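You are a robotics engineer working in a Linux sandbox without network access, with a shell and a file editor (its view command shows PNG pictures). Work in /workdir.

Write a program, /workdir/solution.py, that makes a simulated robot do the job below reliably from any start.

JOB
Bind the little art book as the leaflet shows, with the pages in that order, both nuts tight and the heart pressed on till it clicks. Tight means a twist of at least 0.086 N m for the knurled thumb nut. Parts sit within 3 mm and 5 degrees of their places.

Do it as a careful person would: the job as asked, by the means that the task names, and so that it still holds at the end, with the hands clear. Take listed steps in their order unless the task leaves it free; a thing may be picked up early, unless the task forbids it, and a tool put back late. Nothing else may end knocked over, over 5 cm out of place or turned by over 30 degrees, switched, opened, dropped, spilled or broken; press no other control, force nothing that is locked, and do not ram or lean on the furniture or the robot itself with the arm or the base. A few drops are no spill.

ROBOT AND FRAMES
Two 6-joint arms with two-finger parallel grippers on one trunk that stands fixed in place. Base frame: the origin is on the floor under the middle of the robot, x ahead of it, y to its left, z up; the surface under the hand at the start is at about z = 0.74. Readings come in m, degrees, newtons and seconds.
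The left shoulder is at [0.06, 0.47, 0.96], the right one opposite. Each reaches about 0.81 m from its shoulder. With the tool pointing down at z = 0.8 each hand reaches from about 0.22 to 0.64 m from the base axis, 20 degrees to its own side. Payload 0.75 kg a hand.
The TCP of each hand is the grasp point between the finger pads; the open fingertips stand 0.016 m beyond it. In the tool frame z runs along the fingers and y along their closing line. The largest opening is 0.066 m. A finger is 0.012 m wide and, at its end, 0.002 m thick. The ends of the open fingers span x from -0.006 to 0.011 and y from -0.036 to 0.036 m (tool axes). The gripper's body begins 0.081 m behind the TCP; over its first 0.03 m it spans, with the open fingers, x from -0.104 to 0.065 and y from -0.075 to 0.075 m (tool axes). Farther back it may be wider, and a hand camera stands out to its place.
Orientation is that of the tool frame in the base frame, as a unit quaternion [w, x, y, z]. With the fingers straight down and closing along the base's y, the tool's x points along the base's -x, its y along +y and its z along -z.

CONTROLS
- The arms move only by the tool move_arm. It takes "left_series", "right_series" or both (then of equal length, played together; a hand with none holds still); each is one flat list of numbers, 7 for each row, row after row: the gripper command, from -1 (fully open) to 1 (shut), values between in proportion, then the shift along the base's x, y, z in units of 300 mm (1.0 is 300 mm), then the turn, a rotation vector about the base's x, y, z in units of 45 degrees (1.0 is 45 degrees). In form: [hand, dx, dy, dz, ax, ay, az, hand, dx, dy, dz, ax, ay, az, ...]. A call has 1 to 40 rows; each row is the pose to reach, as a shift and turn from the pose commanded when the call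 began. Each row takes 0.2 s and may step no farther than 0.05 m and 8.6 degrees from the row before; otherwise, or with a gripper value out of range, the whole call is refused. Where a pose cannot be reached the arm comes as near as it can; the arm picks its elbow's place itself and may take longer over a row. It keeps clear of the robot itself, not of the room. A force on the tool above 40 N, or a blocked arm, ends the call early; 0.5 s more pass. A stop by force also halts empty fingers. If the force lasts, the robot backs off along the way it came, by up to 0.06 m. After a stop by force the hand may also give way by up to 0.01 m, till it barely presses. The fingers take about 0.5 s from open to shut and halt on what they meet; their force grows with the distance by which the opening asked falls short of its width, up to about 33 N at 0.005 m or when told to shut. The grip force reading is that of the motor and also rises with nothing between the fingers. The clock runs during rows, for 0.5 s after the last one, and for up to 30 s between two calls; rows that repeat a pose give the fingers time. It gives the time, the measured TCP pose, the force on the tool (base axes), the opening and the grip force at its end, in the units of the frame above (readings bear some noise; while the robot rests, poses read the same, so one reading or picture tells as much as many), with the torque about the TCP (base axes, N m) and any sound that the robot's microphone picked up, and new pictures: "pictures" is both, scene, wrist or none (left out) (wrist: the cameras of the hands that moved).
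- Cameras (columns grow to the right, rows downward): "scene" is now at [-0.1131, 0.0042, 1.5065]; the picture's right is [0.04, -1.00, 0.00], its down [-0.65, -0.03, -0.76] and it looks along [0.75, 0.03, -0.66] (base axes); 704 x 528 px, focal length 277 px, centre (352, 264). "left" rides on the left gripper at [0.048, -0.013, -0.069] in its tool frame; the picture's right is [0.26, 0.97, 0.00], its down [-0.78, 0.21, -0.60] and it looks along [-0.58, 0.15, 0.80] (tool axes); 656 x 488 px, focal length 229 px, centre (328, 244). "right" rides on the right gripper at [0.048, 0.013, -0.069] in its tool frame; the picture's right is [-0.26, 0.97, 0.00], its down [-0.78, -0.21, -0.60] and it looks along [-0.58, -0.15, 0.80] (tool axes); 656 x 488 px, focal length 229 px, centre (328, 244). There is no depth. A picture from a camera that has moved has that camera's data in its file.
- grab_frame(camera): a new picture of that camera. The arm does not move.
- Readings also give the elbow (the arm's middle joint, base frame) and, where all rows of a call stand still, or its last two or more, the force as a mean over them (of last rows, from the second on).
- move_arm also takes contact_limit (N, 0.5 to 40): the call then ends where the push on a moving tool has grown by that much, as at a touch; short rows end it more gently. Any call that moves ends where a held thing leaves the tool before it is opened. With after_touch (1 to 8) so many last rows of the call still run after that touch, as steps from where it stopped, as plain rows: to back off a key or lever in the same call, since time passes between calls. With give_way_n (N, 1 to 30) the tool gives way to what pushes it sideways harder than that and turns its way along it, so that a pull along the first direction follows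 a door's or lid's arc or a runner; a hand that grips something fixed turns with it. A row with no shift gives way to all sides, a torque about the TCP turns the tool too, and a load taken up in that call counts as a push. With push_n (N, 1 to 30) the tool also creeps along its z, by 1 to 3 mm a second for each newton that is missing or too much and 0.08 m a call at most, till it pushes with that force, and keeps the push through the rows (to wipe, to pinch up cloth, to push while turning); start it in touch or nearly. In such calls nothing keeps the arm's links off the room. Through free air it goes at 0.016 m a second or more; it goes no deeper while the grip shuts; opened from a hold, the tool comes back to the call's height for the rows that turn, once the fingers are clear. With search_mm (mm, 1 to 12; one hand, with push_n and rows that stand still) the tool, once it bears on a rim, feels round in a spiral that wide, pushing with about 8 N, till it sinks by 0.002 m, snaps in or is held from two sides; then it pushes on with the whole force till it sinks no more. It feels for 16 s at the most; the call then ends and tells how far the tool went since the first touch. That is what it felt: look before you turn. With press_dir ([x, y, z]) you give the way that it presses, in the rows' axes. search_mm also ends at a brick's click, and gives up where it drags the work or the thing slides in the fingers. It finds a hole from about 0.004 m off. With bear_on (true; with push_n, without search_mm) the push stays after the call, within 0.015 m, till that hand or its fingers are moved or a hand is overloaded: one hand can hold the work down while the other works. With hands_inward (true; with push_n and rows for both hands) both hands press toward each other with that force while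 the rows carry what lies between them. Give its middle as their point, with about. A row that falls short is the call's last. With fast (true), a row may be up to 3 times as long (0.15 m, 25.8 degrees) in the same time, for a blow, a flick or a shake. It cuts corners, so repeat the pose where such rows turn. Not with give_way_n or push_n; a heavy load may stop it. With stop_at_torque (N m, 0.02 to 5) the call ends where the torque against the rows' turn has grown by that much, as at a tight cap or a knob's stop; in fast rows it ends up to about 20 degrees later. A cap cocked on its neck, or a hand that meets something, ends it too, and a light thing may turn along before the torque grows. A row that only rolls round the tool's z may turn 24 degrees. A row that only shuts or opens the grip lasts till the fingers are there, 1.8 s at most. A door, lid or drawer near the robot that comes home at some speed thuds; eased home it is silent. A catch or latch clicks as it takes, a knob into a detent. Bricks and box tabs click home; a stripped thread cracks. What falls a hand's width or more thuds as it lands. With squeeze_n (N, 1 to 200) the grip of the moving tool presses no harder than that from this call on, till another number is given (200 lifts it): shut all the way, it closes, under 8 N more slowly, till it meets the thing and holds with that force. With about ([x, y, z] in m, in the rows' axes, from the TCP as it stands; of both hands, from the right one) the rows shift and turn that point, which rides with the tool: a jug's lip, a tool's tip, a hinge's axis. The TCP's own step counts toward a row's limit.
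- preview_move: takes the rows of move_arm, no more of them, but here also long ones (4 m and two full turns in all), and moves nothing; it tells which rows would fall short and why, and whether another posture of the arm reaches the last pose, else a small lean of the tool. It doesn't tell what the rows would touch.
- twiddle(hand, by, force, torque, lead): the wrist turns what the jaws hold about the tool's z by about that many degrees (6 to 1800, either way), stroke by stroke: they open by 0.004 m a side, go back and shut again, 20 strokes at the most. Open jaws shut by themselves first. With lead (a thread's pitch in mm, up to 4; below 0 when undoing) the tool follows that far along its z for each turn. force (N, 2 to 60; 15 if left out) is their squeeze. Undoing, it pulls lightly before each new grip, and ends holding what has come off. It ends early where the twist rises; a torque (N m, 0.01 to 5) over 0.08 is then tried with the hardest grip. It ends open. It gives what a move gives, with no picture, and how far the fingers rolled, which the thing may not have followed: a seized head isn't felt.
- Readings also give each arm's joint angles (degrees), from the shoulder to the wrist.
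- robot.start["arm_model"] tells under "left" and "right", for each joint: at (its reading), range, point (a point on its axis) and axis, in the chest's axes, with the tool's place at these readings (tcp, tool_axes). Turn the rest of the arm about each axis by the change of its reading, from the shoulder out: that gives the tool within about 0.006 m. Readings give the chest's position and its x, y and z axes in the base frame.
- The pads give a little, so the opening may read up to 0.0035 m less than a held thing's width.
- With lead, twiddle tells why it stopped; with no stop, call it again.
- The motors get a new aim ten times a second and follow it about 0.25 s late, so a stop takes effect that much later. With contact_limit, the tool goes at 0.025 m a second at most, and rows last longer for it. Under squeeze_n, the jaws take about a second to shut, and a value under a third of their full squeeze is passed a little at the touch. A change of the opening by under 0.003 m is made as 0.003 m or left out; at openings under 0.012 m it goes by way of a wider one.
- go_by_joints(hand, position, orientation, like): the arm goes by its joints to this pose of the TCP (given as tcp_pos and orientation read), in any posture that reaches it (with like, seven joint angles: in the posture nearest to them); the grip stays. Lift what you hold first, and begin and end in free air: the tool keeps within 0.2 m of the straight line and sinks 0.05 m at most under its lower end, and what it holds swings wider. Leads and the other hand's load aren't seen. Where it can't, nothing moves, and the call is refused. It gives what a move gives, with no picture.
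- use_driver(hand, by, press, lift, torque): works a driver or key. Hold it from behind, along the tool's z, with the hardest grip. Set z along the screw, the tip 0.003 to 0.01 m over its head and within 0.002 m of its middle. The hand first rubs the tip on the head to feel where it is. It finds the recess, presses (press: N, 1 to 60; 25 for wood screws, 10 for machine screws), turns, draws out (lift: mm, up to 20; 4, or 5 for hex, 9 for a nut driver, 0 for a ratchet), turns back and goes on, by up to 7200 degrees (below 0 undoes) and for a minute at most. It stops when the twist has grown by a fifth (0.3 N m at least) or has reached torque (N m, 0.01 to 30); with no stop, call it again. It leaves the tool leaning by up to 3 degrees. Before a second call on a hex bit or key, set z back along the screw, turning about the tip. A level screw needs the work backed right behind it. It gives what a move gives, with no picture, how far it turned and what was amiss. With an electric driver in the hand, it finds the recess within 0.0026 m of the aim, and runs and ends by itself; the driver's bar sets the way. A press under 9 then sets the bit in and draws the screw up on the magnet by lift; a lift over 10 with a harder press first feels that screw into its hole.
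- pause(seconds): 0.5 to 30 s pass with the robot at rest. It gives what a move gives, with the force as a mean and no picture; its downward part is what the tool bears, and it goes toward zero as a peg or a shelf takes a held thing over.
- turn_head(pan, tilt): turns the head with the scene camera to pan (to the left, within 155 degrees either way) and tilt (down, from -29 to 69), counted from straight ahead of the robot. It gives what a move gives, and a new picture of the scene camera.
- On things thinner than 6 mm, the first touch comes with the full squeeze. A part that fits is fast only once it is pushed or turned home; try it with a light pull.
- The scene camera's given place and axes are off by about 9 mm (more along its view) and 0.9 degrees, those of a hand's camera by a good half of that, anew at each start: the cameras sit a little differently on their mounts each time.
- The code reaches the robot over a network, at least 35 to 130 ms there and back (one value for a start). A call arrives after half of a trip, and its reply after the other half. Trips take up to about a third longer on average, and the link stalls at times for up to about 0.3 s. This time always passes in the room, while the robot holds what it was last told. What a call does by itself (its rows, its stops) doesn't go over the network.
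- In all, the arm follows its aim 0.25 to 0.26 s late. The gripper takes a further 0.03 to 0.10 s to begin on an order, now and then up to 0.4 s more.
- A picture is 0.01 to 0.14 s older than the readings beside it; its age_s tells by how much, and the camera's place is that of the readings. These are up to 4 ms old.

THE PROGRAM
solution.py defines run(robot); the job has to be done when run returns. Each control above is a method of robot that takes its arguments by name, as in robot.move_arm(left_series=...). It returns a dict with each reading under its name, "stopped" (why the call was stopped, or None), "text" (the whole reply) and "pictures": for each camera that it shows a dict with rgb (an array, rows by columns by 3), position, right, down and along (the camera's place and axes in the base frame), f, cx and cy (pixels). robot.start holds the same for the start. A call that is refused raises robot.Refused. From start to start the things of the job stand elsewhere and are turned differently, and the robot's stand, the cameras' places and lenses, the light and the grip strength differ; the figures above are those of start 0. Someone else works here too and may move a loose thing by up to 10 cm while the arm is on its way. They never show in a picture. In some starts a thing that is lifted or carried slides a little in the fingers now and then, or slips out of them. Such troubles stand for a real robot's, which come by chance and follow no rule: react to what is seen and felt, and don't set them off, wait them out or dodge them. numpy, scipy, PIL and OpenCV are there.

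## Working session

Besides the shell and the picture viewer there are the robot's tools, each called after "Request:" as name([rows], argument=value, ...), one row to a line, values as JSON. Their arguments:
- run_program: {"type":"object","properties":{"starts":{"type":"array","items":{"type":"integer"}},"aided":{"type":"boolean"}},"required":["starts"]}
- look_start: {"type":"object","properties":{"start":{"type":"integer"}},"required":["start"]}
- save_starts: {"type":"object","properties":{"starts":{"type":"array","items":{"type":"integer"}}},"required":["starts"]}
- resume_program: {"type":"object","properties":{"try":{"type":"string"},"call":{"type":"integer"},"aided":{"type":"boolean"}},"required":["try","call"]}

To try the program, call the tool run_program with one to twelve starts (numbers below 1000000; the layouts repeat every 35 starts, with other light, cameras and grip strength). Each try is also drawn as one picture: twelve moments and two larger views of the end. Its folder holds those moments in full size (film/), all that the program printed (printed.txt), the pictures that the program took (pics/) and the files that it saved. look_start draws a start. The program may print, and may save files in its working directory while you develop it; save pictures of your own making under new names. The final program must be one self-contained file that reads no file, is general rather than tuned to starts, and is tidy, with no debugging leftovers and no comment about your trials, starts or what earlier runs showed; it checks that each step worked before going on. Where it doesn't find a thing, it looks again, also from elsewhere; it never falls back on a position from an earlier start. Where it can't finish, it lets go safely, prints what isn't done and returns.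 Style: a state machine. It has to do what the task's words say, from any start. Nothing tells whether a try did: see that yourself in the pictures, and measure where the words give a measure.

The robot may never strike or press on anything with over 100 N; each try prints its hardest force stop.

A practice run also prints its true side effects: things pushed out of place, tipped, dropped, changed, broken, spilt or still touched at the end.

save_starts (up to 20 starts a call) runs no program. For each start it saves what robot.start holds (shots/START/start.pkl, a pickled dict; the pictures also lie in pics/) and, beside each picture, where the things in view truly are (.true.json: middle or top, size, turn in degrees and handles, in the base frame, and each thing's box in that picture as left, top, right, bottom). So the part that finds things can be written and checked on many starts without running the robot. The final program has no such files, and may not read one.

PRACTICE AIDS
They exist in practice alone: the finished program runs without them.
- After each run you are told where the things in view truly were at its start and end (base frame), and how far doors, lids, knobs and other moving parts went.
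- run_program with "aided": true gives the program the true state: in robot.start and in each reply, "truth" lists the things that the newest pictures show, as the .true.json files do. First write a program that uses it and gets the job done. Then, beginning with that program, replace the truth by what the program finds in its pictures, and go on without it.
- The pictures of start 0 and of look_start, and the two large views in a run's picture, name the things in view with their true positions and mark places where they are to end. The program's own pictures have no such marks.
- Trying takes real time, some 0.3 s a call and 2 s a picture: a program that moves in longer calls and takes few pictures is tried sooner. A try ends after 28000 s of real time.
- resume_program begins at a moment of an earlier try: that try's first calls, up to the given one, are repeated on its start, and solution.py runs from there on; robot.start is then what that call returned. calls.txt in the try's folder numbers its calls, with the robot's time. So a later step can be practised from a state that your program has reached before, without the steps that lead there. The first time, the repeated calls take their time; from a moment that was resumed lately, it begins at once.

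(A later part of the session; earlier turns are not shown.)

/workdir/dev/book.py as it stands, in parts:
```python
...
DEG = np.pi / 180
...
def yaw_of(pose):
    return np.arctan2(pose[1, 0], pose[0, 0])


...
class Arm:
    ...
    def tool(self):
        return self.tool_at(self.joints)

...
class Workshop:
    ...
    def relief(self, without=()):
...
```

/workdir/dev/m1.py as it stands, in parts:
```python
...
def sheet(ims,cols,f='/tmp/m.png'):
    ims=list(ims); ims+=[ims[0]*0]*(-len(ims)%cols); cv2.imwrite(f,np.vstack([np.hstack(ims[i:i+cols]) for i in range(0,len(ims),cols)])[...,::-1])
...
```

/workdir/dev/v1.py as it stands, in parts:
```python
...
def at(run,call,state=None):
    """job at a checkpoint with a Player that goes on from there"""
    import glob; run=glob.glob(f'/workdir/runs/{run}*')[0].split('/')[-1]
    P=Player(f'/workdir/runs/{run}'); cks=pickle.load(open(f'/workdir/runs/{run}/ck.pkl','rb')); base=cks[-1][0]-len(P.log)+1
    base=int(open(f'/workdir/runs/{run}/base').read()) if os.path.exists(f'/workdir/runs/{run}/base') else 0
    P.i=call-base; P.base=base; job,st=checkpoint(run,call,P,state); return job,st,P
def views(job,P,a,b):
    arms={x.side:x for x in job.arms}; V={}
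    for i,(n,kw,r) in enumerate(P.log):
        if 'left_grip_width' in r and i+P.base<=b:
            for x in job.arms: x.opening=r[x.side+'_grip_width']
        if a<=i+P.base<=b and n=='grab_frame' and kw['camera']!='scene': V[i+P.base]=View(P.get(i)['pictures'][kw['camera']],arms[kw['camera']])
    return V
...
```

```bash
cd /workdir; cat src/e_work.py
```

```text
# ---------------------------------------------------------------------------------------------
# The table, and getting about there
# ---------------------------------------------------------------------------------------------

WORK_AREA = MAT.size - np.array([38, 26]) * MM
# Hand poses for the first pictures: yaw, lean and the camera's height over the table.
SURVEY_LOOKS = ((90, -25, 0.15), (60, -10, 0.2), (0, -15, 0.16), (-50, 15, 0.2), (-90, 20, 0.17), (0, 15, 0.19),
                (100, 0, 0.17))


class Workshop:
    """What the robot knows of the table, and how it moves and looks about there."""

    def __init__(self, robot):
        self.robot, self.head = robot, Head()
        self.arms = [Arm(robot, side) for side in ("left", "right")]
        self.pages = [Part(colour + " page", PAGE, (colour,)) for colour in PAGE_ORDER]
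        self.spacers = [Part("spacer", SPACER, ("white",)) for _ in self.pages]
        self.front = Part("front cover", FRONT_COVER, ("dark",))
        self.back = Part("back cover", BACK_COVER, ("dark",))
        self.nuts = [Part("nut", NUT, ("brass", "umber", "yellow", "white")) for _ in POSTS]
        self.heart = Part("heart", HEART, ("crimson", "pink"))
        self.parts = [*self.pages, *self.spacers, self.back, self.front, *self.nuts, self.heart]
        self.seats = {self.back: np.eye(4)}
        self.arm = self.carried = self.held = self.site = None
        self.furniture = Relief()
        self.furniture.add([[0, -1, 0], [STAND_FRONT, -1, 0], [STAND_FRONT, 1, 0], [0, 1, 0]], 0, STAND_TOP)

    # The book: its parts have their seats in the back cover's frame

    @property
    def loose(self):
        return [part for part in self.parts if part not in self.seats]

    @property
    def top(self):
        """The uppermost board of the book."""
        return [part for part in self.seats if part.shape not in (NUT, HEART)][-1]

    @property
    def stack_top(self):
        """The frame between the posts on top of the boards that are bound so far."""
        return self.back.pose @ shift(z=self.seats[self.top][2, 3])

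    @property
    def tips(self):
        """The frame between the tips of the posts."""
        return self.back.pose @ shift(z=POST_HEIGHT)

    def place_book(self, pose):
        """Note that the book stands under that frame between its posts."""
        self.site = level(*pose[:2, 3], MAT_TOP + BACK_COVER.thickness, yaw_of(pose))
        for part, seat in self.seats.items():
            part.pose = self.site @ seat

    def bind(self, part, seat):
        """Note that a part has become one with the book; seat is its pose on top of the stack."""
        self.seats[part] = shift(z=self.seats[self.top][2, 3]) @ seat
        part.pose, part.lost, part.on_posts = self.back.pose @ self.seats[part], False, part.shape in BOARDS

    def settle(self, part, pose):
        """Note where a part has been seen. The tilt of a small one hardly shows, but on bare mat it has none."""
        part.pose, part.lost = pose, False
        if part in self.seats and part is not self.back:
            self.place_book(levelled(pose) @ inverse(self.seats[part]))
        elif part.shape in (NUT, HEART) and self.on_bare_mat(part):
            half = shift(z=part.shape.thickness / 2)
            part.pose = levelled(pose @ inverse(half)) @ half

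    def on_bare_mat(self, part):
        points = apply(levelled(part.pose), part.underside())
        inside = (abs(apply(inverse(self.mat), points.mean(0))[:2]) < MAT.size / 2 - 4 * MM).all()
        return inside and abs(points[0, 2] - MAT_TOP) < 3 * MM and self.furniture.clearance(points) > -3 * MM

    # Room

    def relief(self, without=()):
        relief = Relief(self.furniture)
        for part in self.parts:
            if part.pose is not None and part is not self.carried and part not in without:
                for corners in part.corners(), *(ORNAMENTS if part.shape is PAGE else ()):
                    relief.add(apply(part.pose, corners), 1.5 * MM)
                for tip in apply(self.tips, POSTS) if part is self.back else ():
                    relief.add([tip], 7 * MM)
        return relief

    def in_the_way(self, part, pose, site):
        """Whether a part at that pose would be under the book or too near it for the fingers."""
        local = apply(inverse(site) @ pose, part.underside()) - BACK_COVER.middle
        return part is not self.back and bool((abs(local[:, :2]) < BACK_COVER.size / 2 + 16 * MM).all(1).any())

    def room(self, arm, tool, relief):
        """The gap under the hand and its load at a pose; negative also where the arm cannot go."""
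        opening = max(arm.opening, FULL_OPENING * (1 - arm.grip) / 2)
        if arm.spare(tool) < -4 * MM or not keeps_off_stand(arm, tool, opening):
            return -1.0
        points = hand_points(opening)
        if self.carried:
            points = np.concatenate([points, apply(self.held, self.carried.underside())])
        return relief.clearance(apply(tool, points))

    def take(self, arm):
        """Make an arm the working one; the other gets out of its way."""
        if self.arm not in (None, arm):
            self.park()
        self.arm = arm
        if not arm.aim_known:
            arm.take_aim()
        return arm

    def travel(self, goal, margin=18 * MM):
        """Go up, across and down to a pose, no higher than the way needs."""
        arm, relief, here = self.arm, self.relief(), self.arm.tool
        first, last = (min(margin, self.room(arm, pose, relief) - 3 * MM) for pose in (here, goal))
        if last < -10 * MM:
            raise Setback("there is no room for the hand")
        for rise, inward in sorted(itertools.product(np.arange(0, 0.3, 0.01), (0, 0.05, 0.1)), key=sum):
            height = min(here[2, 3], goal[2, 3]) + rise
            up, over = (arm.drawn_in(shift(-inward, 0, max(0, height - pose[2, 3])) @ pose) for pose in (here, goal))
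            legs = (up, over, margin, 30), (here, up, first, 8), (over, goal, last, 8)
            if all(self.room(arm, pose, relief) > least
                   for start, end, least, count in legs for pose in arm.line(start, end, np.linspace(0, 1, count))):
                break
        else:
            raise Setback("there is no free way for the hand")
        route = [end for start, end in ((here, up), (up, over), (over, goal)) if abs(gap(start, end)).max() > 1e-4]
        arm.glide(*route, speed=0.15 if self.carried else 0.22)

    def park(self):
        self.travel(shift(0.3, 0.5 * self.arm.sign, 1.03) @ pointing(0))
        self.arm = None

    def best_arm(self, point):
        """The arm that stands upright over a point with most reach to spare."""
        return max(self.arms, key=lambda arm: arm.spare(shift(*point) @ pointing(0)) + 0.03 * (arm is self.arm))

    # Pictures

    def snap(self):
        return View(self.arm.photograph(), self.arm)

    def vantage(self, target, yaw, lean, height, relief):
        """A pose that has the target in the clear part of the picture, drawn in till it is free and
        in reach. Returns how far it had to be drawn in, and the pose."""
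        arm, tool = self.arm, pointing(yaw, lean)
        sight = tool[:3, :3] @ [-0.25, 0, 1]
        tool[:3, 3] = target + sight / sight[2] * height - tool[:3, :3] @ arm.mount[:3, 3]
        start = shift(max(0, 0.27 - tool[0, 3])) @ tool
        way = np.array([0.32, 0.3 * arm.sign, tool[2, 3] + 0.08]) - start[:3, 3]
        for share in np.linspace(0, 1, 30):
            pose = shift(*share * way) @ start
            if arm.spare(pose) > 3 * MM and self.room(arm, pose, relief) > 20 * MM:
                return distance(pose, tool), pose
        return np.inf, None

    def look_at(self, target, yaw, lean, height, leeway=25 * MM):
        """A list with one picture of the target, or an empty one if there is no pose for it. Where
        the hand cannot stand as asked, within some leeway, it looks outward from its shoulder."""
        relief, bearing = self.relief(), np.arctan2(*(target - self.arm.shoulder)[1::-1])
        options = []
        for stance in (yaw, lean), (bearing, 0.0), (bearing, 15 * DEG), (bearing, 30 * DEG):
            options.append(self.vantage(target, *stance, height, relief))
            if options[-1][0] < leeway:
                break
        _, pose = min(options, key=lambda option: option[0])
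        if pose is None:
            return []
        self.travel(pose)
        return [self.snap()]

    def close_views(self, target, tool):
        """Two pictures of a point, taken with the open hand turned about as in that pose."""
        yaw, lean = np.arctan2(-tool[0, 1], tool[1, 1]), np.clip(-np.arcsin(tool[2, 0]), -45 * DEG, 10 * DEG)
        self.arm.set_opening(FULL_OPENING)
        return [view for side, height in ((1, 0.15), (-1, 0.135))
                for view in self.look_at(target + side * 25 * MM * tool[:3, 1], yaw, lean, height)]

    def look_round(self, centre, inner, outer):
        """Pictures of that part of the table that lies between two distances from a point."""
        offsets = [offset for offset in [np.zeros(3), *lattice(range(-490, 500, 140), range(-770, 780, 140), [0])]
                   if inner <= np.linalg.norm(offset) < outer]
        targets = [np.r_[(centre + offset)[:2], MAT_TOP if offset.any() else min(centre[2], MAT_TOP + 60 * MM)]
                   for offset in offsets]
        targets = [target for target in targets if (abs(apply(inverse(self.mat), target)[:2]) < WORK_AREA / 2 + 0.1).all()]
        views = []
        for arm in sorted(self.arms, key=lambda arm: arm is not self.arm):
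            own = [target for target in targets if (target[1] > 0) == (arm.sign > 0)]
            for target, yaw in zip(own, itertools.cycle((70, 0, 35))):
                self.take(arm).set_opening(FULL_OPENING)
                views += self.look_at(target, arm.sign * yaw * DEG, -10 * DEG, 0.19, leeway=0.05)
        return views

    # Finding things

    def known(self, part):
        """The other parts whose places are known and do not depend on this one's."""
        return [other for other in self.parts if not (other is part or other.lost or other is self.carried)
                and not (part in self.seats and other in self.seats)]

    def occupied(self, part, pose):
        """Whether at that pose the part would run through, or lie under, another one."""
        points = apply(pose, part.underside() * [1, 1, 0.3])
        for other in self.known(part):
            local = apply(inverse(other.pose), points) - other.shape.middle
            if np.mean((abs(local[:, :2]) < other.shape.size / 2).all(1) & (local[:, 2] < 1 * MM)) > 0.15:
                return True
        return False

    def search(self, parts, views, low, high, z=MAT_TOP + 10 * MM, piled=False):
        """Look for lost parts with their tops at about a height, in pictures of a patch of the table:
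        on its free parts, or also piled on things of another colour."""
        plan = Plan(views, low, high, z, 2 * MM)
        rows, columns = np.moveaxis(self.furniture.cells(plan.grid), -1, 0)
        for kind in dict.fromkeys((part.shape, part.colours) for part in parts):
            wanted = [part for part in parts if (part.shape, part.colours) == kind]
            taken = (self.furniture.heights[rows, columns] > 0.77) | (plan.grid[..., 0] < 0.19)
            for other in self.known(wanted[0]):
                if not piled or other.colours == wanted[0].colours:
                    taken |= plan.within(other.shape, other.pose, 1 * MM)
            for measure in (presence, likeness) if kind[1] in GREYS else (likeness,):
                for score, guess in plan.spot(wanted[0], len(wanted) + 6, taken, measure) if wanted else ():
                    pose = examine(views, wanted[0], guess) if wanted and score > 0.2 else None
                    if pose is not None and not self.occupied(wanted[0], pose):
                        self.settle(wanted.pop(0), pose)

    def review(self, first, views, centre, radius):
        """Check all that should lie near a point, and search there for what is lost; one part goes first."""
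        parts = sorted([self.top, *self.loose], key=lambda part: part is not first)
        for part in parts:
            if not part.lost and np.linalg.norm((part.middle - centre)[:2]) < radius:
                pose = examine(views, part, part.pose)
                part.lost = pose is None
                if pose is not None:
                    self.settle(part, pose)
        patch = np.maximum(centre[:2] - radius - 0.08, (0.15, -0.6)), np.minimum(centre[:2] + radius + 0.08, (0.9, 0.8))
        stack = 0.0 if self.back.pose is None else self.seats[self.top][2, 3]
        for rise, piled in (0, False), (0, True), (stack, True), (stack + 10 * MM, True):
            lost = [part for part in parts if part.lost]
            if lost:
                self.search(lost, views, *patch, MAT_TOP + 8 * MM + rise, piled)

    def survey(self):
        """Find the pages, calibrate both arms on them, and find everything else."""
        for arm in self.arms:
            self.take(arm)
        self.park()
        scene = View(self.robot.turn_head(pan=8, tilt=50)["pictures"]["scene"], self.head)
        self.head.grey = mat_grey([scene])
        plan = Plan([scene], (0.2, -0.45), (0.8, 0.75), RAIL_TOP + PAGE.thickness, 3 * MM)
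        for page in self.pages:
            self.settle(page, plan.spot(page, 1, ~plan.known, likeness)[0][1])
        low, high = np.min([page.middle for page in self.pages], 0), np.max([page.middle for page in self.pages], 0)
        views = self.first_pictures(low, high)
        calibrate([scene] + views, self.pages, (60, 60, 40, 30, 20, 12, 6))
        for page in self.pages:
            page.pose = right_way_round(views, page, page.pose)
        self.enter_leaflet(scene)
        patch = low[:2] - (0.12, 0.3), high[:2] + (0.17, 0.15)
        self.search(self.spacers, views, *patch)
        boards = [part for part in self.pages + self.spacers if not part.lost]
        for part in boards:
            part.pose = level(*part.pose[:2, 3], RAIL_TOP + part.shape.thickness, yaw_of(part.pose))
        miss = calibrate([scene] + views, boards, (4, 3, 2, 2))
        log("calibrated", len(views), len(miss), np.median(abs(miss)))  #DEV
        self.enter_mat(boards, views)
        self.search([self.back], views + [scene], *patch, MAT_TOP + BACK_COVER.thickness)
        self.search([self.front, *self.nuts, self.heart], views + [scene], *patch)

    def first_pictures(self, low, high):
        """Pictures of the pages and their surroundings from many sides, taken from a safe height."""
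        bare, self.furniture = self.furniture, Relief(self.furniture)
        for x, z in (0, 0.81), (high[0] + 0.07, 1.05):
            self.furniture.add([[x, -1, 0], [1, -1, 0], [1, 1, 0], [x, 1, 0]], 0, z)
        views = []
        try:
            for arm in self.arms:
                nearest = sorted(self.pages, key=lambda page: np.linalg.norm(page.middle - arm.shoulder))
                targets = [page.middle for page in nearest[:4 if arm.sign > 0 else 3]]
                looks = list(zip(SURVEY_LOOKS + SURVEY_LOOKS[::-1], itertools.cycle(targets)))
                y = low[1] + (0.175 if arm.sign > 0 else -0.1)
                looks += [((yaw, -15, 0.17), np.array([x, y, low[2]]))
                          for yaw, x in ((90, low[0]), (30, low[0] + 0.05), (90, high[0] - 0.03), (20, high[0] - 0.03))]
                self.take(arm)
                own = [view for (yaw, lean, height), target in looks
                       for view in self.look_at(target, arm.sign * yaw * DEG, lean * DEG, height, leeway=0.3)]
                arm.grey = mat_grey(own)
                views += own
        finally:
            self.furniture = bare
        return views

    def enter_leaflet(self, scene):
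        """The leaflet is the white thing that leans back behind the mat."""
        far, middle = max(page.middle[0] for page in self.pages), np.mean([page.middle[1] for page in self.pages])
        plan = Plan([scene], (far + 0.06, middle - 0.6), (far + 0.4, middle + 0.4), TABLE_TOP + 2 * MM, 3 * MM)
        darkest, brightest = plan.colours.min(-1), plan.colours.max(-1)
        white = cv2.morphologyEx(((darkest > 1.35) & (brightest < 1.3 * darkest)).astype(np.uint8),
                                 cv2.MORPH_CLOSE, np.ones((5, 5)))
        count, labels, stats, _ = cv2.connectedComponentsWithStats(white)
        for label in range(1, count):
            if stats[label, cv2.CC_STAT_AREA] > 1000:
                for step in range(8):
                    self.furniture.add(plan.grid[labels == label] + [0.02 * step, 0, 0], 6 * MM, 0.78 + 0.036 * step)

    def enter_mat(self, boards, views):
        """The mat reaches a little farther than the boards on it, and these lie across pairs of rails."""
        yaw = np.angle(np.mean([np.exp(2j * (yaw_of(part.pose) + np.pi / 2)) for part in boards])) / 2 - np.pi / 2
        corners = apply(turn("z", -yaw), np.concatenate([apply(part.pose, part.corners()) for part in boards]))
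        guess = turn("z", yaw) @ shift(*(corners.min(0) + corners.max(0))[:2] / 2, MAT_TOP)
        mat = Part("mat", MAT, ("mat",))
        self.mat, _, _ = fit(views, mat, guess, np.array([10 * MM, 10 * MM, 1e-5, 1e-5, 1e-5, 0.01]), (20, 14, 8, 4, 2))
        self.furniture.add(apply(self.mat, mat.corners()), 1.5 * MM, MAT_TOP)
        xs = np.sort(apply(inverse(self.mat), [part.middle for part in boards])[:, 0])
        self.tracks = [group.mean() for group in np.split(xs, np.flatnonzero(np.diff(xs) > 50 * MM) + 1)]
        for x, side in itertools.product(self.tracks, (-1, 1)):
            ends = [[x + side * 24 * MM, end * WORK_AREA[1] / 2, RAIL_TOP - MAT_TOP] for end in (-1, 1)]
            self.furniture.add(apply(self.mat, ends), 4.5 * MM)
```

```bash
cd /workdir; cat src/f_plan.py
```

```text
# ---------------------------------------------------------------------------------------------
# Planning
# ---------------------------------------------------------------------------------------------

RAKE_GAP = 6 * MM


@dataclass(eq=False)
class Hold:
    """A way to take a part: the tool's pose in the part's frame, the width between the pads, the
    opening before they close, and how far the fingertips overlap what they take. Only some holds
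    are fit for the assembly itself. One without a width is a rake: the fingers stand behind the part."""
    tool: np.ndarray
    width: float
    opening: float
    depth: float
    cost: float
    assembles: bool = False


def pads_at(point, below, yaw, lean):
    """The tool with its pads round a point, reaching so far below it (mm, degrees)."""
    tool, lean = pointing(yaw * DEG, lean * DEG), lean * DEG
    beyond = (below * MM - PAD_WIDTH / 2 * abs(np.sin(lean))) / np.cos(lean)
    return shift(*np.multiply(point, MM) - tool[:3, :3] @ (FINGERTIP - [0, 0, beyond])) @ tool


def heart_grasp(yaw):
    """The point between the pads (mm) and their distance, where one of them is on a lobe of the
    heart, or on both, and the other on what lies opposite."""
    outline, (along, closing) = HEART.outlines[0], turn("z", yaw * DEG)[:2, :2].T
    bulge = outline @ closing * np.sign(closing[1] + 0.01)
    offset = np.mean(outline[bulge > bulge.max() - 0.2 * MM] @ along)
    span = outline[abs(outline @ along - offset) < PAD_WIDTH / 2] @ closing
    return np.r_[offset * along + (span.min() + span.max()) / 2 * closing, 0] / MM, np.ptp(span)


@functools.lru_cache
def holds(shape):
    """All the holds for lifting a shape. A slight lean away from the camera gives it the best view."""
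    half, width, around = shape.thickness / 2 / MM, shape.size[1], range(0, 360, 15)
    depths = [(2 * half - short, extra) for short, extra in ((2.5, 0), (4.5, 1), (6, 2.5))]
    if shape is BACK_COVER:
        return [Hold(pads_at((x, 0, 36), 12, yaw, lean), 4.5 * MM, 30 * MM, 4 * MM, abs(lean + 5) / 20, True)
                for x in (-36, 36) for yaw in around for lean in range(-45, 46, 15)]
    if shape is NUT:
        upright = [Hold(shift(z=FINGERTIP[2] - 8.5 * MM) @ pointing(yaw * DEG), 22 * MM, 34 * MM, 8.5 * MM, 0, True)
                   for yaw in around]
        return upright + [Hold(pads_at((0, 0, 0), depth, yaw, lean), 22 * MM, 34 * MM, depth * MM, abs(lean) / 20 + extra)
                          for yaw in around for lean in range(-60, 61, 10) for depth, extra in depths]
    if shape is HEART:
        return [Hold(pads_at(centre, depth, yaw, lean), width, width + 12 * MM, depth * MM,
                     abs(lean) / 20 + extra + (abs(yaw) != 90), abs(yaw) == 90 and abs(lean) <= 15 and not extra)
                for yaw in range(-135, 181, 45) for centre, width in [heart_grasp(yaw)]
                for lean in range(-65, 66, 5) for depth, extra in depths]
    return [Hold(pads_at((0, shape.middle[1] / MM, -half), half + reach, yaw, lean), width, min(width + 10 * MM, FULL_OPENING),
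                 shape.thickness + reach * MM, abs(lean - best) / 20 + extra, lean <= 10)
            for yaw in (0, 180) for lean in range(-45, 46, 5) for reach, best, extra in ((2, -20, 0), (0.7, 0, 3))]


@functools.lru_cache
def drags(shape, way):
    """The holds for dragging a board in one direction of its y axis. Spread fingers keep it straight.
    Shut ones at the middle of its edge, or a pinch on its stud, can lean any way and so reach farther."""
    edge, result = shape.middle[1] - way * shape.size[1] / 2, []
    slanted = [(yaw, lean) for yaw in range(0, 360, 15) for lean in range(25, 51, 5)]
    rakes = [(yaw, lean, FULL_OPENING) for yaw in (90, -90) for lean in range(-45, 46, 5)]
    for (yaw, lean, opening), reach in itertools.product(rakes + [(*slant, 0.0) for slant in slanted], (1.5, 0)):
        tool = pads_at((0, 0, -shape.thickness / MM), reach, yaw, lean)
        points = apply(tool, hand_points(opening, 60))
        x, y, _ = max(points[points[:, 2] < 0], key=lambda point: way * point[1])
        result.append(Hold(shift(0 if opening else -x, edge - y - way * RAKE_GAP) @ tool, 0.0, opening,
                           shape.thickness + reach * MM, abs(lean) / 30 + 2 * (not opening) + 2 * (not reach)))
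    for yaw, lean in slanted if shape is FRONT_COVER else ():
        tool = shift(*STUD[:2], -1 * MM) @ pointing(yaw * DEG, lean * DEG) @ shift(*-FINGERTIP - [PAD_WIDTH / 2, 0, 0])
        result.append(Hold(tool, 4 * MM, 18 * MM, STUD[2] + 1 * MM, lean / 30 + 0.5))
    return result


class Way(Enum):
    """How a move ends: in the book, set down somewhere, or dragged there."""
    BIND = auto()
    SET_DOWN = auto()
    DRAG = auto()


@dataclass
class Move:
    part: Part
    arm: Arm
    hold: Hold
    target: np.ndarray
    way: Way
    cost: float


def strain(arm, hold, pose, relief, fine=False):
    """What it costs an arm to hold a part so at that pose; infinite where it has no reach or no room.
    A nearly stretched arm is too coarse for fine work."""
    tool = pose @ hold.tool
    spare = arm.spare(tool) - 24 * MM * fine
    if spare < 6 * MM or arm.spare(shift(z=45 * MM) @ tool) < 0:
        return np.inf
    if relief.clearance(apply(tool, hand_points(hold.opening))) < -1 * MM or not keeps_off_stand(arm, tool, hold.opening):
        return np.inf
    return max(0.0, 1 - spare / (50 * MM)) ** 2


class Planner:
    """Finds the arm, the hold and, if need be, the stop by which a part gets to one of its places."""

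    def __init__(self, shop, part, without=()):
        self.shop, self.part, self.relief = shop, part, shop.relief(without=[part, *without])
        self.grips = [(arm, hold) for arm in shop.arms for hold in holds(part.shape)]
        self.starts = self.usable(self.grips, part.pose, shop.relief() if part.shape is BACK_COVER else self.relief)

    def usable(self, grips, pose, relief, fine=False):
        """The grips that work at a pose with their costs, the best first."""
        rated = [(hold.cost + strain(arm, hold, pose, relief, fine), arm, hold) for arm, hold in grips]
        return sorted((entry for entry in rated if entry[0] < np.inf), key=lambda entry: entry[0])

    def best(self, targets, way=Way.BIND):
        """The best move to one of the targets with one of the grips that work at the start."""
        best = None
        if way is Way.SET_DOWN and self.part.shape in (NUT, HEART):
            targets = [self.askew(target) for target in targets]
        for cost, arm, hold in self.starts:
            if best and best.cost < cost:
                break
            for target in targets if hold.assembles or way is not Way.BIND else ():
                roll = abs(wrap(yaw_of(target) - yaw_of(self.part.pose)))
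                total = cost + strain(arm, hold, target, self.relief, way is Way.BIND) + 0.1 * roll
                if total < (best.cost if best else np.inf):
                    best = Move(self.part, arm, hold, target, way, total)
        return best

    def askew(self, stop):
        """A small part keeps the tilt that it has, comes down on its rim and falls flat when let go."""
        pose = stop @ inverse(levelled(self.part.pose)) @ self.part.pose
        return shift(z=self.part.lowest(stop) - self.part.lowest(pose)) @ pose

    def direct(self, places):
        """The move straight into the book. A small part that may lie askew is first laid flat somewhere."""
        return self.best(places) if self.part.shape not in (NUT, HEART) or self.shop.on_bare_mat(self.part) else None

    def stops(self, near):
        """Free places to lie on the rails or on the mat, those near a pose first."""
        shop, shape = self.shop, self.part.shape
        thin, half = shape in BOARDS, WORK_AREA / 2
        xs, ys = (np.arange(0.035 - end, end - 0.034, step) for end, step in zip(half, (0.01, 0.02)))
        spots = [(x, y, RAIL_TOP - MAT_TOP, 0.0) for x in shop.tracks for y in ys if thin]
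        spots += [(x, y, 0.0, 0.3) for x in xs for y in ys]
        spots.sort(key=lambda spot: spot[3] + distance(shop.mat @ shift(*spot[:3]), near))
        margins = [[x, y, 0] for x in (-15 * MM, 15 * MM) for y in (-15 * MM, 15 * MM)]
        footprint = np.concatenate([self.part.underside() + margin for margin in margins])
        own = 0 if thin else (yaw_of(self.part.pose) - yaw_of(shop.mat)) / DEG
        for x, y, z, _ in spots:
            for yaw in range(0, 360, 360 if shape is NUT else 180 if z else 90 if thin else 45):
                pose = shop.mat @ level(x, y, z + shape.thickness, (own + yaw) * DEG) @ shift(*-shape.middle)
                if self.relief.clearance(apply(pose, footprint)) > -0.5 * MM and not shop.in_the_way(self.part, pose, shop.site):
                    yield pose

    def final_relief(self):
        relief = Relief(self.relief)
        relief.add(apply(self.shop.site @ shift(z=POST_HEIGHT), self.shop.back.corners()), 8 * MM)
        return relief

    def handy(self, pose, fine):
        """Whether the part could still be taken at a pose once the book has grown."""
        return any(strain(arm, hold, pose, self.final_relief) < np.inf for arm, hold in self.grips if hold.assembles >= fine)

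    def awkward(self):
        """Whether the part had better be moved before the book is built."""
        part, shop = self.part, self.shop
        return shop.in_the_way(part, part.pose, shop.site) or self.starts and not self.handy(part.pose, False)

    def aside(self, spots):
        """The move that gets the part out of the book's way, and away from some other spots."""
        stops = (stop for stop in self.stops(self.part.pose)
                 if all(distance(stop, spot) > 0.09 for spot in spots) and self.handy(stop, True))
        moves = filter(None, (self.best([stop], Way.SET_DOWN) for stop in stops)) if self.starts else ()
        return min(itertools.islice(moves, 20), key=lambda move: move.cost, default=None)

    def ends(self, places):
        """The grips that work at one of a part's places."""
        return list(dict.fromkeys((arm, hold) for place in places
                                  for _, arm, hold in self.usable(self.grips, place, self.relief, True) if hold.assembles))

    def by_stop(self, places):
        """The first of two moves that get the part to one of its places."""
        ends, moves = self.ends(places), []
        takers = {arm for _, arm, _ in self.starts}, {arm for arm, _ in ends}
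        for stop in self.stops(places[0]) if all(takers) else ():
            if not all(any(distance(stop, shift(*arm.shoulder)) < 0.7 for arm in arms) for arms in takers):
                continue
            onward = self.usable(ends, stop, self.relief)
            move = onward and self.best([stop], Way.SET_DOWN)
            if move:
                move.cost += onward[0][0] + 0.02 * len(moves)
                moves.append(move)
                if len(moves) == 12:
                    break
        return min(moves, key=lambda move: move.cost, default=None)

    def by_drag(self, places):
        """Drag a board toward where a hand can grip it, if possible the hand that binds it."""
        part, ends, moves = self.part, self.ends(places), []
        large = self.shop.relief(without=[part, *self.shop.nuts, self.shop.heart])
        for way in (1, -1) if part.shape in BOARDS else ():
            stops = [part.pose @ shift(y=way * length) for length in np.arange(10, 180, 10) * MM]
            stops = list(itertools.takewhile(lambda stop: large.clearance(apply(stop, part.underside())) > -2 * MM, stops))
            goals = [(cost + 2 * ((arm, hold) not in ends) + k / 15, k + 1) for k, stop in enumerate(stops)
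                     for cost, arm, hold in self.usable(ends if self.starts else self.grips, stop, self.relief)]
            if not goals:
                continue
            onward, count = min(goals)
            grips = [(arm, hold) for arm in self.shop.arms for hold in drags(part.shape, way)]
            for cost, arm, hold in self.usable(grips, part.pose, self.relief):
                for k, stop in enumerate(stops[:count if hold.opening else min(count, 5)]):
                    if strain(arm, hold, stop, self.relief) == np.inf:
                        break
                    moves.append(Move(part, arm, hold, stop, Way.DRAG, cost + onward + 2 * np.sqrt(count - k - 1)))
        return min(moves, key=lambda move: move.cost, default=None)

    def by_clearing(self, places):
        """Move a small part away that stands in the way of this one, or of the stop that it needs."""
        small = [part for part in self.shop.loose if part.shape in (NUT, HEART) and part is not self.part]
        unhindered = Planner(self.shop, self.part, without=small)
        move = unhindered.direct(places) or unhindered.by_stop(places) or unhindered.by_drag(places)
        if not (move and small):
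            return None
        spots = [pose @ shift(*self.part.shape.middle) for pose in (self.part.pose, move.target)]
        nearest = min(small, key=lambda part: min(distance(part.pose, spot) for spot in spots))
        return Planner(self.shop, nearest).aside(spots)


def choose_site(shop):
    """Where to build the book: on bare mat, with its spine to the rear like the pages', where the
    parts get most easily and a hand can stand upright over both posts."""
    small, half = [*shop.nuts, shop.heart], WORK_AREA / 2
    bare = shop.relief(without=[shop.back, *small])
    planners = [Planner(shop, part, [shop.back, *small]) for part in (*shop.pages, *shop.spacers, shop.front)]
    footprint = np.concatenate([shop.back.underside() + [x, 0, 1.5 * MM] for x in (-8 * MM, 8 * MM)])
    sites = [shop.mat @ shift(x, y, BACK_COVER.thickness) @ shift(*-BACK_COVER.middle)
             for x in np.arange(-half[0], half[0], 0.012) for y in np.arange(0.035 - half[1], half[1] - 0.035, 0.015)]

    def cost(site):
        if bare.clearance(apply(site, footprint)) < 0:
            return np.inf
        spare = max(min(arm.spare(shift(*tip) @ pointing(0)) for tip in apply(site @ shift(z=POST_HEIGHT), POSTS))
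                    for arm in shop.arms)
        if spare < 33 * MM:
            return np.inf
        moves = [planner.best([site @ shift(z=7 * MM) @ turn("z", yaw)
                               for yaw in np.arange(planner.part.shape.symmetry) * np.pi]) for planner in planners]
        return (sum(min(move.cost, 3) if move else 3 for move in moves) + 4 * max(0, 1 - spare / (100 * MM))
                + sum(2 * shop.in_the_way(part, part.pose, site) for part in small) + 2 * (site is not shop.back.pose))

    if abs(wrap(yaw_of(shop.back.pose) - yaw_of(shop.mat))) < 25 * DEG and all(Planner(shop, part).starts for part in small):
        sites.append(shop.back.pose)
    return min(sites, key=cost)
```

```bash
cd /workdir; grep -v "home \|homed\|firm\|truth\|probe" runs/040_start15/notes.txt | grep -n "heart\|SETBACK\|site\|lost" | head -60; echo; grep -v "home \|homed" runs/040_start15/notes.txt | tail -60
```

```text
13:   examine heart 6 90 0.48 [1.87] [206.55  52.18 754.15] [  -0.84   19.07 -173.15]
14:lost []
19:site [279.49 105.79 751.64]
28:SETBACK PICK Setback('a move was cut short: stopped in row 4 (left hand): the held thing left the tool; the commanded pose is now the measured one') 
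317:SETBACK PICK Setback('there is no room for the hand') 
374:SETBACK PICK Setback('a move was cut short: stopped in row 4 (left hand): the held thing left the tool; the commanded pose is now the measured one') 
507:SETBACK TIGHTEN Setback('a move was cut short: stopped in row 10 (left hand): the held thing left the tool; the commanded pose is now the measured one') 
511:   examine heart 2 31 0.5 [2.31] [205.11  51.18 752.37] [   5.4    17.11 -162.26]
521:SETBACK TIGHTEN Setback('a move was cut short: stopped in row 10 (left hand): the held thing left the tool; the commanded pose is now the measured one') 
525:   examine heart 2 40 0.65 [2.35] [205.39  51.93 753.18] [   4.47   17.04 -162.7 ]
535:SETBACK TIGHTEN Setback('a move was cut short: stopped in row 4 (left hand): the held thing left the tool; the commanded pose is now the measured one') 
539:   examine heart 2 37 0.6 [2.23] [205.    51.53 753.27] [   6.04   18.5  -161.54]
549:SETBACK TIGHTEN Setback('a move was cut short: stopped in row 4 (left hand): the held thing left the tool; the commanded pose is now the measured one') 
553:   examine heart 2 35 0.56 [2.25] [204.79  51.52 753.09] [   8.47   19.79 -160.92]

  firm 2432 0.1 [-1.2  0.  20.8] 18.4 [275.83  50.54 816.15]
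  firm 2447 0.09 [-2.9  1.6 23. ] 16.6 [273.35  51.38 816.22]
   STOPPED stopped in row 4 (left hand): the held thing left the tool; the commanded pose is now the measured one []
SETBACK TIGHTEN Setback('a move was cut short: stopped in row 4 (left hand): the held thing left the tool; the commanded pose is now the measured one') 
@ 1676 RECOVER 2575
@ 1679 SEARCH 2581
   examine front cover 3 155 0.73 [1.6  1.78 2.16 2.1 ] [293.56  88.25 799.29] [  -2.9    -0.64 -103.67]
   examine heart 2 37 0.6 [2.23] [205.    51.53 753.27] [   6.04   18.5  -161.54]
  searched 0.12 5 []
@ 1695 LOCATE 2590
   examine front cover 2 119 0.8 [1.9  1.7  2.11 2.1 ] [293.55  88.16 799.41] [  -1.98   -0.52 -103.64]
  located [-0.01 -0.09 -2.09] [-0.04  2.04  0.02]
@ 1701 PLAN 2594
@ 1701 TIGHTEN 2594
  book 1 118 0.78 [-0.18  0.66 -3.42] [ 0.57  1.98 -0.33]
  nut 34 0.53 [36.99  1.25 12.73] 2447
  truth gripped [('front', -104.0, 800.0, 43)]
  firm 2462 0.07 [ 0.4 -0.9 18.8] 19.5 [284.39  52.25 816.47]
  firm 2477 0.11 [ 0.5 -1.1 19. ] 19.5 [284.09  52.35 816.36]
  firm 2492 0.35 [-0.8 -1.7 18.7] 19.5 [282.74  51.07 816.22]
  firm 2507 0.16 [-0.9 -1.8 17.6] 18.9 [280.41  49.9  816.12]
  firm 2522 0.18 [-1.9 -1.3 20.3] 17.8 [277.44  49.95 816.21]
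   STOPPED stopped in row 4 (left hand): the held thing left the tool; the commanded pose is now the measured one []
SETBACK TIGHTEN Setback('a move was cut short: stopped in row 4 (left hand): the held thing left the tool; the commanded pose is now the measured one') 
@ 1729 RECOVER 2656
@ 1732 SEARCH 2665
   examine front cover 4 188 0.75 [1.63 1.72 2.15 2.1 ] [295.18  88.62 799.44] [  -2.51   -0.68 -104.17]
   examine heart 2 35 0.56 [2.25] [204.79  51.52 753.09] [   8.47   19.79 -160.92]
  searched 0.12 5 []
@ 1748 LOCATE 2676
   examine front cover 2 115 0.79 [2.01 1.67 2.06 2.03] [295.05  88.87 799.46] [  -2.28   -0.48 -104.04]
  located [-0.12  0.25 -2.04] [0.09 2.32 0.12]
@ 1754 PLAN 2680
@ 1754 TIGHTEN 2680
  book 1 117 0.8 [ 0.04  0.1  -2.9 ] [ 0.22  2.3  -0.21]
  nut 35 0.55 [37.32  1.14 14.1 ] 2522
  truth gripped [('front', -104.0, 800.0, 43)]
  firm 2537 0.07 [-0.6  0.7 18.2] 19.5 [286.72  53.63 816.26]
  firm 2552 0.05 [ 0.  -1.8 19.5] 19.5 [286.72  53.64 816.26]
  firm 2567 0.29 [-0.6 -2.3 17.8] 19.5 [285.58  52.46 816.15]
  firm 2582 0.25 [-0.1 -3.3 20.9] 19.5 [283.46  51.19 816.31]
  truth turned [('front', -105.0, 800.0, 44)]
  truth released [('front', -106.0, 800.0, 47)]
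@ 1783 PLAN 2751
@ 1783 TIGHTEN 2751
  book 1 122 0.83 [-1.51  1.64 -3.15] [ 0.51  2.29 -2.12]
  nut 29 0.45 [36.9   1.04 12.87] 2582
  truth gripped [('front', -106.0, 800.0, 43)]
  firm 2597 0.26 [ 1.2 -3.8 16.9] 20.0 [283.39  54.76 816.24]
  firm 2612 0.25 [ 0.2 -4.3 16.4] 19.5 [282.23  53.28 816.11]
  firm 2627 0.23 [-0.5 -1.9 20.6] 19.0 [280.5  51.6 816.1]
  firm 2642 0.2 [-0.9  0.2 20.3] 17.8 [277.61  50.83 816.29]
  truth turned [('front', -107.0, 800.0, 47)]
  truth released [('front', -108.0, 800.0, 49)]
@ 1813 LOCATE 2817
   examine front cover 2 110 0.75 [1.98 1.7  2.06 2.02] [292.86  91.55 798.93] [  -2.35   -0.94 -107.69]
  located [-0.72  0.94 -2.57] [-0.21  2.52 -1.35]
@ 1818 PLAN 2820
@ 1818 FINISH 2822
@ 1819 DONE 2823
```

```bash
cd /workdir; grep -v "home \|homed" runs/040_start0/notes.txt | grep -n -B12 -A6 "something lies" | head -120; cat dev/v1.py dev/m1.py dev/show.sh
```

```text
153-@ 444 PLAN 444
154-PLAN pink page right by_stop [529.19 -73.83 755.5 ] [409.67  14.24 748.31] 7.74
155-@ 444 LOOK 444
156-   examine pink page 2 155 0.94 [4.06 1.94] [549.   -72.02 755.24] [ -0.1   -0.02 -86.59]
157-  seen [-0.15  0.62 -0.26] [-0.03  0.1   0.02]
158-@ 450 PICK 450
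159-  sunk -1.13 [0.44 0.62 1.13]
160-  gripped 57.3 12.4
161-  lifted 57.3
162-@ 460 SET_DOWN 455
163-  in hand 76 0.96 [ 2.14 -0.   -2.51 -0.1   0.32 -0.27]
164-  set down 4.08
165:SETBACK SET_DOWN Setback('something lies under the pink page') 
166-@ 469 RECOVER 467
167-@ 470 SET_DOWN 468
168-  in hand 74 0.94 [ 2.13 -0.   -2.51 -0.1   0.32 -0.26]
169-  set down 4.33
170:SETBACK SET_DOWN Setback('something lies under the pink page') 
171-@ 478 RECOVER 474
172-@ 479 SET_DOWN 476
173-  in hand 72 0.91 [ 2.14  0.   -2.49 -0.08  0.28 -0.26]
174-  set down 4.77
175:SETBACK SET_DOWN Setback('something lies under the pink page') 
176-@ 487 RECOVER 481
177-@ 488 SET_DOWN 483
178-  in hand 74 0.94 [ 2.17  0.04 -2.53  0.01  0.19 -0.2 ]
179-  set down 0.46
180-@ 500 SEARCH 497
181-   examine yellow page 1 79 0.93 [4.63 1.09] [449.1  -74.7  755.26] [  0.31   0.07 -86.67]
--
186-@ 521 PLAN 516
187-PLAN pink page right by_stop [529.04 -73.21 755.21] [409.67  14.24 748.31] 7.75
188-@ 521 LOOK 516
189-   examine pink page 2 161 0.97 [3.92 1.94] [548.61 -72.46 755.42] [ -0.    -0.03 -86.85]
190-  seen [-0.4  -0.44  0.21] [-0.03  0.   -0.26]
191-@ 527 PICK 523
192-  sunk -0.89 [0.15 1.21 0.89]
193-  gripped 57.3 12.5
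194-  lifted 57.3
195-@ 539 SET_DOWN 529
196-  in hand 70 0.89 [ 2.87 -0.09 -2.12 -0.42  0.41 -0.33]
197-  set down 4.37
198:SETBACK SET_DOWN Setback('something lies under the pink page') 
199-@ 548 RECOVER 540
200-@ 549 SET_DOWN 542
201-  in hand 74 0.92 [ 2.86 -0.07 -2.14 -0.38  0.42 -0.32]
202-  set down 4.33
203:SETBACK SET_DOWN Setback('something lies under the pink page') 
204-@ 558 RECOVER 546
205-@ 559 SET_DOWN 547
206-  in hand 69 0.87 [ 2.86 -0.05 -2.06 -0.3   0.41 -0.27]
207-  set down 4.25
208:SETBACK SET_DOWN Setback('something lies under the pink page') 
209-@ 568 RECOVER 553
210-@ 569 SET_DOWN 554
211-  in hand 73 0.91 [ 2.92 -0.07 -2.15 -0.37  0.25 -0.29]
212-  set down 0.46
213-@ 584 SEARCH 569
214-   examine yellow page 1 83 0.97 [4.52 1.39] [449.38 -74.4  755.02] [  0.26   0.11 -86.63]
from m1 import *
from drive import checkpoint
import book; book.log=lambda *a: print(*[np.round(x, 2) if isinstance(x, (np.ndarray, float, np.floating)) else x for x in a])
def at(run,call,state=None):
    """job at a checkpoint with a Player that goes on from there"""
    import glob; run=glob.glob(f'/workdir/runs/{run}*')[0].split('/')[-1]
    P=Player(f'/workdir/runs/{run}'); cks=pickle.load(open(f'/workdir/runs/{run}/ck.pkl','rb')); base=cks[-1][0]-len(P.log)+1
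    base=int(open(f'/workdir/runs/{run}/base').read()) if os.path.exists(f'/workdir/runs/{run}/base') else 0
    P.i=call-base; P.base=base; job,st=checkpoint(run,call,P,state); return job,st,P
def views(job,P,a,b):
    arms={x.side:x for x in job.arms}; V={}
    for i,(n,kw,r) in enumerate(P.log):
        if 'left_grip_width' in r and i+P.base<=b:
            for x in job.arms: x.opening=r[x.side+'_grip_width']
        if a<=i+P.base<=b and n=='grab_frame' and kw['camera']!='scene': V[i+P.base]=View(P.get(i)['pictures'][kw['camera']],arms[kw['camera']])
    return V
def truth(P,i,*names): return [t for t in P.log[i-P.base][2].get('truth',[]) if any(n in t['name'] for n in names)]
import os
import sys; sys.path.insert(0,'/workdir/dev')
from book import *
from harness import Player
import pickle
np.set_printoptions(linewidth=200,suppress=True,precision=2)
def load(d):
    P=Player(d); c=pickle.load(open(d+'/cal.pkl','rb')); arms={k:Arm(P,k) for k in('left','right')}; head=Head()
    for b,f,g in zip((head,*arms.values()),c['flaws'],c['grey']): b.flaws=f; b.grey=g
    V={i:View(P.get(i)['pictures'][kw['camera']],arms[kw['camera']]) for i,(n,kw,r) in enumerate(P.log) if n=='grab_frame'}
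    return P,arms,V,c['n']
def crop(v,X,R,size=260,lines=()):
    cam=inverse(v.camera); u=v.pixels(apply(cam,X)); r=229*R/apply(cam,X)[2]; k=size/2/r
    M=np.array([[k,0,size/2-k*u[0]],[0,k,size/2-k*u[1]]]); im=cv2.warpAffine(v.rgb,M,(size,size),flags=cv2.INTER_CUBIC)
    for L in lines:
        p=(v.pixels(apply(cam,L))-u)*k+size/2
        for q in p: cv2.circle(im,tuple(np.round(q).astype(int)),1,(0,255,255),-1)
    return im
def sheet(ims,cols,f='/tmp/m.png'):
    ims=list(ims); ims+=[ims[0]*0]*(-len(ims)%cols); cv2.imwrite(f,np.vstack([np.hstack(ims[i:i+cols]) for i in range(0,len(ims),cols)])[...,::-1])
if __name__=='__main__':
    P,arms,V,n=load('runs/013_start14'); C=[v for i,v in V.items() if i>=n]; print(len(C),[a.flaws.round(3) for a in arms.values()])
    for k,v in enumerate(C): cv2.imwrite(f'/tmp/c{k:02d}.png',v.rgb[...,::-1])
#!/bin/bash
# show.sh run [extra pattern to drop]
grep -v "  home \|examine\|lifted\|seen\|sunk\|gripped${2:+\|$2}" /workdir/runs/$1*/notes.txt | cut -c1-${W:-150}
```

```bash
cd /workdir/dev; cat > /tmp/a.py <<'E'
from v1 import *
job,st,P=at('040_start0',460)
print(job.mat[:3,3]*1000,yaw_of(job.mat)/DEG,np.array(job.tracks)*1000)
print(job.move.target[:3,3]*1000,yaw_of(job.move.target)/DEG, job.move.hold.tool[:3,3]*1000)
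for p in job.parts: print(p.name,p.middle*1000,round(yaw_of(p.pose)/DEG))
V=views(job,P,460,500)
print(list(V))
ims=[v.rgb for v in V.values()][:2]
R=job.relief().heights
im=np.clip((R-0.74)/0.03*255,0,255).astype(np.uint8)[100:450,250:750][::-1,::-1]
im=cv2.resize(cv2.cvtColor(im,cv2.COLOR_GRAY2RGB),(656,488))
sheet(ims+[im],2)
E
PYTHONPATH=$PYTHONPATH:. python3 /tmp/a.py; grep -v "home \|homed" ../runs/040_start0/notes.txt | sed -n 1,40p; grep PLAN ../runs/040_start0/notes.txt | grep -v "^@"
```

```text
[524.47 101.22 745.81] -88.52576955105039 [-320.22 -175.02  175.09  320.25]
[409.67  14.24 748.31] -178.52576952682526 [ 10.34 -20.    12.88]
blue page [446.99 144.94 754.5 ] -90
purple page [446.99 144.94 761.  ] -90
pink page [529.04 -73.21 755.28] -87
orange page [616.44 423.86 755.5 ] -91
yellow page [429.1  -76.36 755.5 ] -87
green page [420.12 273.61 755.5 ] -91
red page [516.35 421.33 755.5 ] -87
spacer [ 624.65 -216.65  757.  ] 91
spacer [ 670.63 -215.48  757.  ] 91
spacer [ 578.67 -217.77  757.  ] 91
spacer [466.99 144.92 758.5 ] 90
spacer [466.99 144.92 765.  ] 90
spacer [ 440.64 -221.25  757.  ] 91
spacer [ 394.66 -222.3   757.  ] 91
back cover [446.99 144.94 752.  ] -90
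front cover [629.17 -71.39 756.39] -89
nut [524.63 175.07 757.32] 0
nut [524.49 217.26 757.32] 0
heart [507.58  96.79 756.31] -97
[463, 472, 481, 491]
   examine spacer 6 306 0.91 [6.57 3.62] [ 623.88 -216.73  756.64] [-0.4  -0.22 91.34]
   examine spacer 6 277 0.93 [5.84 3.66] [ 669.92 -215.6   756.26] [-0.26  0.13 91.26]
   examine spacer 6 335 0.97 [8.07 3.18] [ 578.14 -217.88  756.34] [-0.32 -0.05 91.35]
   examine spacer 6 371 0.96 [8.74 2.92] [ 532.11 -218.9   756.57] [-0.28  0.06 91.36]
   examine spacer 6 391 0.96 [7.8  2.91] [ 486.05 -219.93  756.9 ] [-0.71  0.04 91.36]
   examine spacer 6 425 0.94 [7.46 2.73] [ 440.13 -221.1   757.8 ] [-1.57  0.05 91.4 ]
   examine spacer 6 402 0.95 [7.62 3.18] [ 394.28 -222.2   757.84] [-0.13 -0.44 91.34]
calibrated 36 14651 0.43
   examine back cover 6 345 0.82 [5.74 1.68] [642.99 188.3  751.83] [ -1.81   0.44 -94.19]
   examine front cover 6 217 0.59 [2.49 2.05 2.06 2.06] [649.17 -70.89 756.5 ] [  0.29  -0.02 -88.56]
   examine nut 6 152 0.86 [3.1] [524.78 174.73 757.31] [3.37 1.48 0.05]
   examine nut 6 130 0.76 [2.93] [452.02  33.28 757.73] [ 0.3  -3.25 -0.01]
   examine heart 6 113 0.67 [3.06] [396.13  66.53 757.16] [  0.16   0.55 172.73]
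lost []
@ 78 LOCATE 144
   examine back cover 2 99 0.79 [3.47 1.84] [643.61 187.86 751.14] [ -1.5    0.59 -94.45]
  located [ 0.62 -0.43 -0.69] [ 0.13 -0.32 -0.26]
@ 84 PLAN 153
site [451.34 144.36 751.82]
PLAN back cover left direct [623.68 189.41 751.66] [471.33 144.87 751.82] 1.27
@ 84 LOOK 163
   examine back cover 2 118 0.78 [4.76 1.92] [643.63 188.13 751.15] [ -1.19   0.22 -94.51]
  seen [0.02 0.26 0.01] [-0.39 -0.28 -0.07]
@ 90 PICK 168
  sunk -0.19 [ 0.05 -1.31  0.19]
  gripped 4.0 33.0
  lifted 4.0
@ 111 SET_DOWN 178
  set down 0.49
@ 126 LOCATE 190
   examine back cover 2 115 0.93 [4.22 1.89] [470.77 144.27 751.38] [ -0.37  -0.05 -88.73]
  located [-0.57 -0.6  -0.44] [-0.06  0.37 -0.21]
@ 132 PLAN 196
PLAN blue page left direct [520.15 276.19 755.5 ] [470.8  144.28 756.88] 0.0
@ 132 LOOK 197
   examine blue page 2 136 0.92 [3.59 1.99] [540.09 277.36 755.59] [  0.23  -0.07 -86.53]
  seen [-0.03 -0.03  0.09] [-0.06 -0.24  0.05]
@ 137 PICK 200
  sunk -1.04 [ 1.16 -1.    1.04]
  gripped 57.3 13.0
PLAN back cover left direct [623.68 189.41 751.66] [471.33 144.87 751.82] 1.27
PLAN blue page left direct [520.15 276.19 755.5 ] [470.8  144.28 756.88] 0.0
PLAN heart left by_clearing [396.48  68.9  757.16] [509.97  96.48 756.31] 0.67
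PLAN nut left by_clearing [452.35  33.31 757.74] [524.49 217.26 757.32] 0.51
PLAN spacer right by_stop [ 532.64 -218.93  757.  ] [408.65  54.23 749.82] 8.02
PLAN spacer left direct [408.65  54.23 749.81] [468.66 144.67 761.5 ] 3.16
PLAN purple page left direct [416.42 418.84 755.5 ] [468.76 145.35 764.  ] 0.0
PLAN spacer right by_stop [ 486.64 -220.08  757.  ] [408.65  54.23 749.82] 8.08
PLAN spacer left direct [408.65  54.23 749.81] [467.68 145.17 768.  ] 3.15
PLAN pink page right by_stop [529.19 -73.83 755.5 ] [409.67  14.24 748.31] 7.74
PLAN pink page right by_stop [529.04 -73.21 755.21] [409.67  14.24 748.31] 7.75
PLAN pink page right by_stop [528.64 -73.56 755.39] [409.67  14.24 748.31] 7.73
PLAN pink page left direct [409.16  34.23 748.31] [466.62 145.51 770.5 ] 3.22
PLAN spacer right by_stop [ 440.64 -221.25  757.  ] [408.65  54.23 749.82] 8.08
PLAN spacer left direct [408.65  54.23 749.81] [466.85 145.27 774.5 ] 3.16
PLAN orange page left direct [616.44 423.86 755.5 ] [466.92 145.7  777.  ] 0.07
PLAN spacer right by_stop [ 394.66 -222.3   757.  ] [408.65  54.23 749.82] 8.04
PLAN spacer left direct [408.65  54.23 749.81] [463.96 146.37 781.  ] 3.15
PLAN yellow page left direct [429.42 -75.57 754.93] [463.32 146.22 783.5 ] 0.71
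PLAN spacer right by_stop [ 578.67 -217.77  757.  ] [412.02 -76.82 756.81] 0.72
PLAN spacer left direct [412.02 -76.82 756.81] [463.32 146.27 787.5 ] 0.58
PLAN green page left direct [420.12 273.61 755.5 ] [460.68 146.72 790.  ] 0.0
PLAN spacer right by_stop [ 624.65 -216.65  757.  ] [412.02 -76.82 756.81] 1.65
PLAN spacer left direct [412.02 -76.82 756.81] [460.44 147.08 794.  ] 0.58
PLAN red page left direct [516.35 421.33 755.5 ] [456.64 146.99 796.5 ] 0.0
PLAN spacer right by_drag [ 670.63 -215.48  757.  ] [ 580.66 -217.69  757.  ] 3.99
PLAN spacer right by_stop [ 580.66 -217.69  756.64] [412.02 -76.82 756.81] 0.73
PLAN spacer right by_stop [ 590.27 -216.56  756.79] [412.02 -76.82 756.81] 0.83
PLAN spacer left direct [412.02 -76.82 756.81] [456.93 146.93 800.5 ] 0.57
PLAN front cover right by_drag [629.17 -71.39 756.39] [479.22 -75.16 755.62] 4.22
PLAN front cover left direct [459.24 -75.84 756.18] [454.21 150.02 804.5 ] 1.26
PLAN nut left direct [524.49 217.26 757.32] [448.85 187.06 813.  ] 0.0
PLAN nut left direct [524.63 175.07 757.32] [450.82 114.91 813.  ] 0.08
PLAN heart left direct [508.6   97.89 756.7 ] [456.84 159.02 812.  ] 0.66
```

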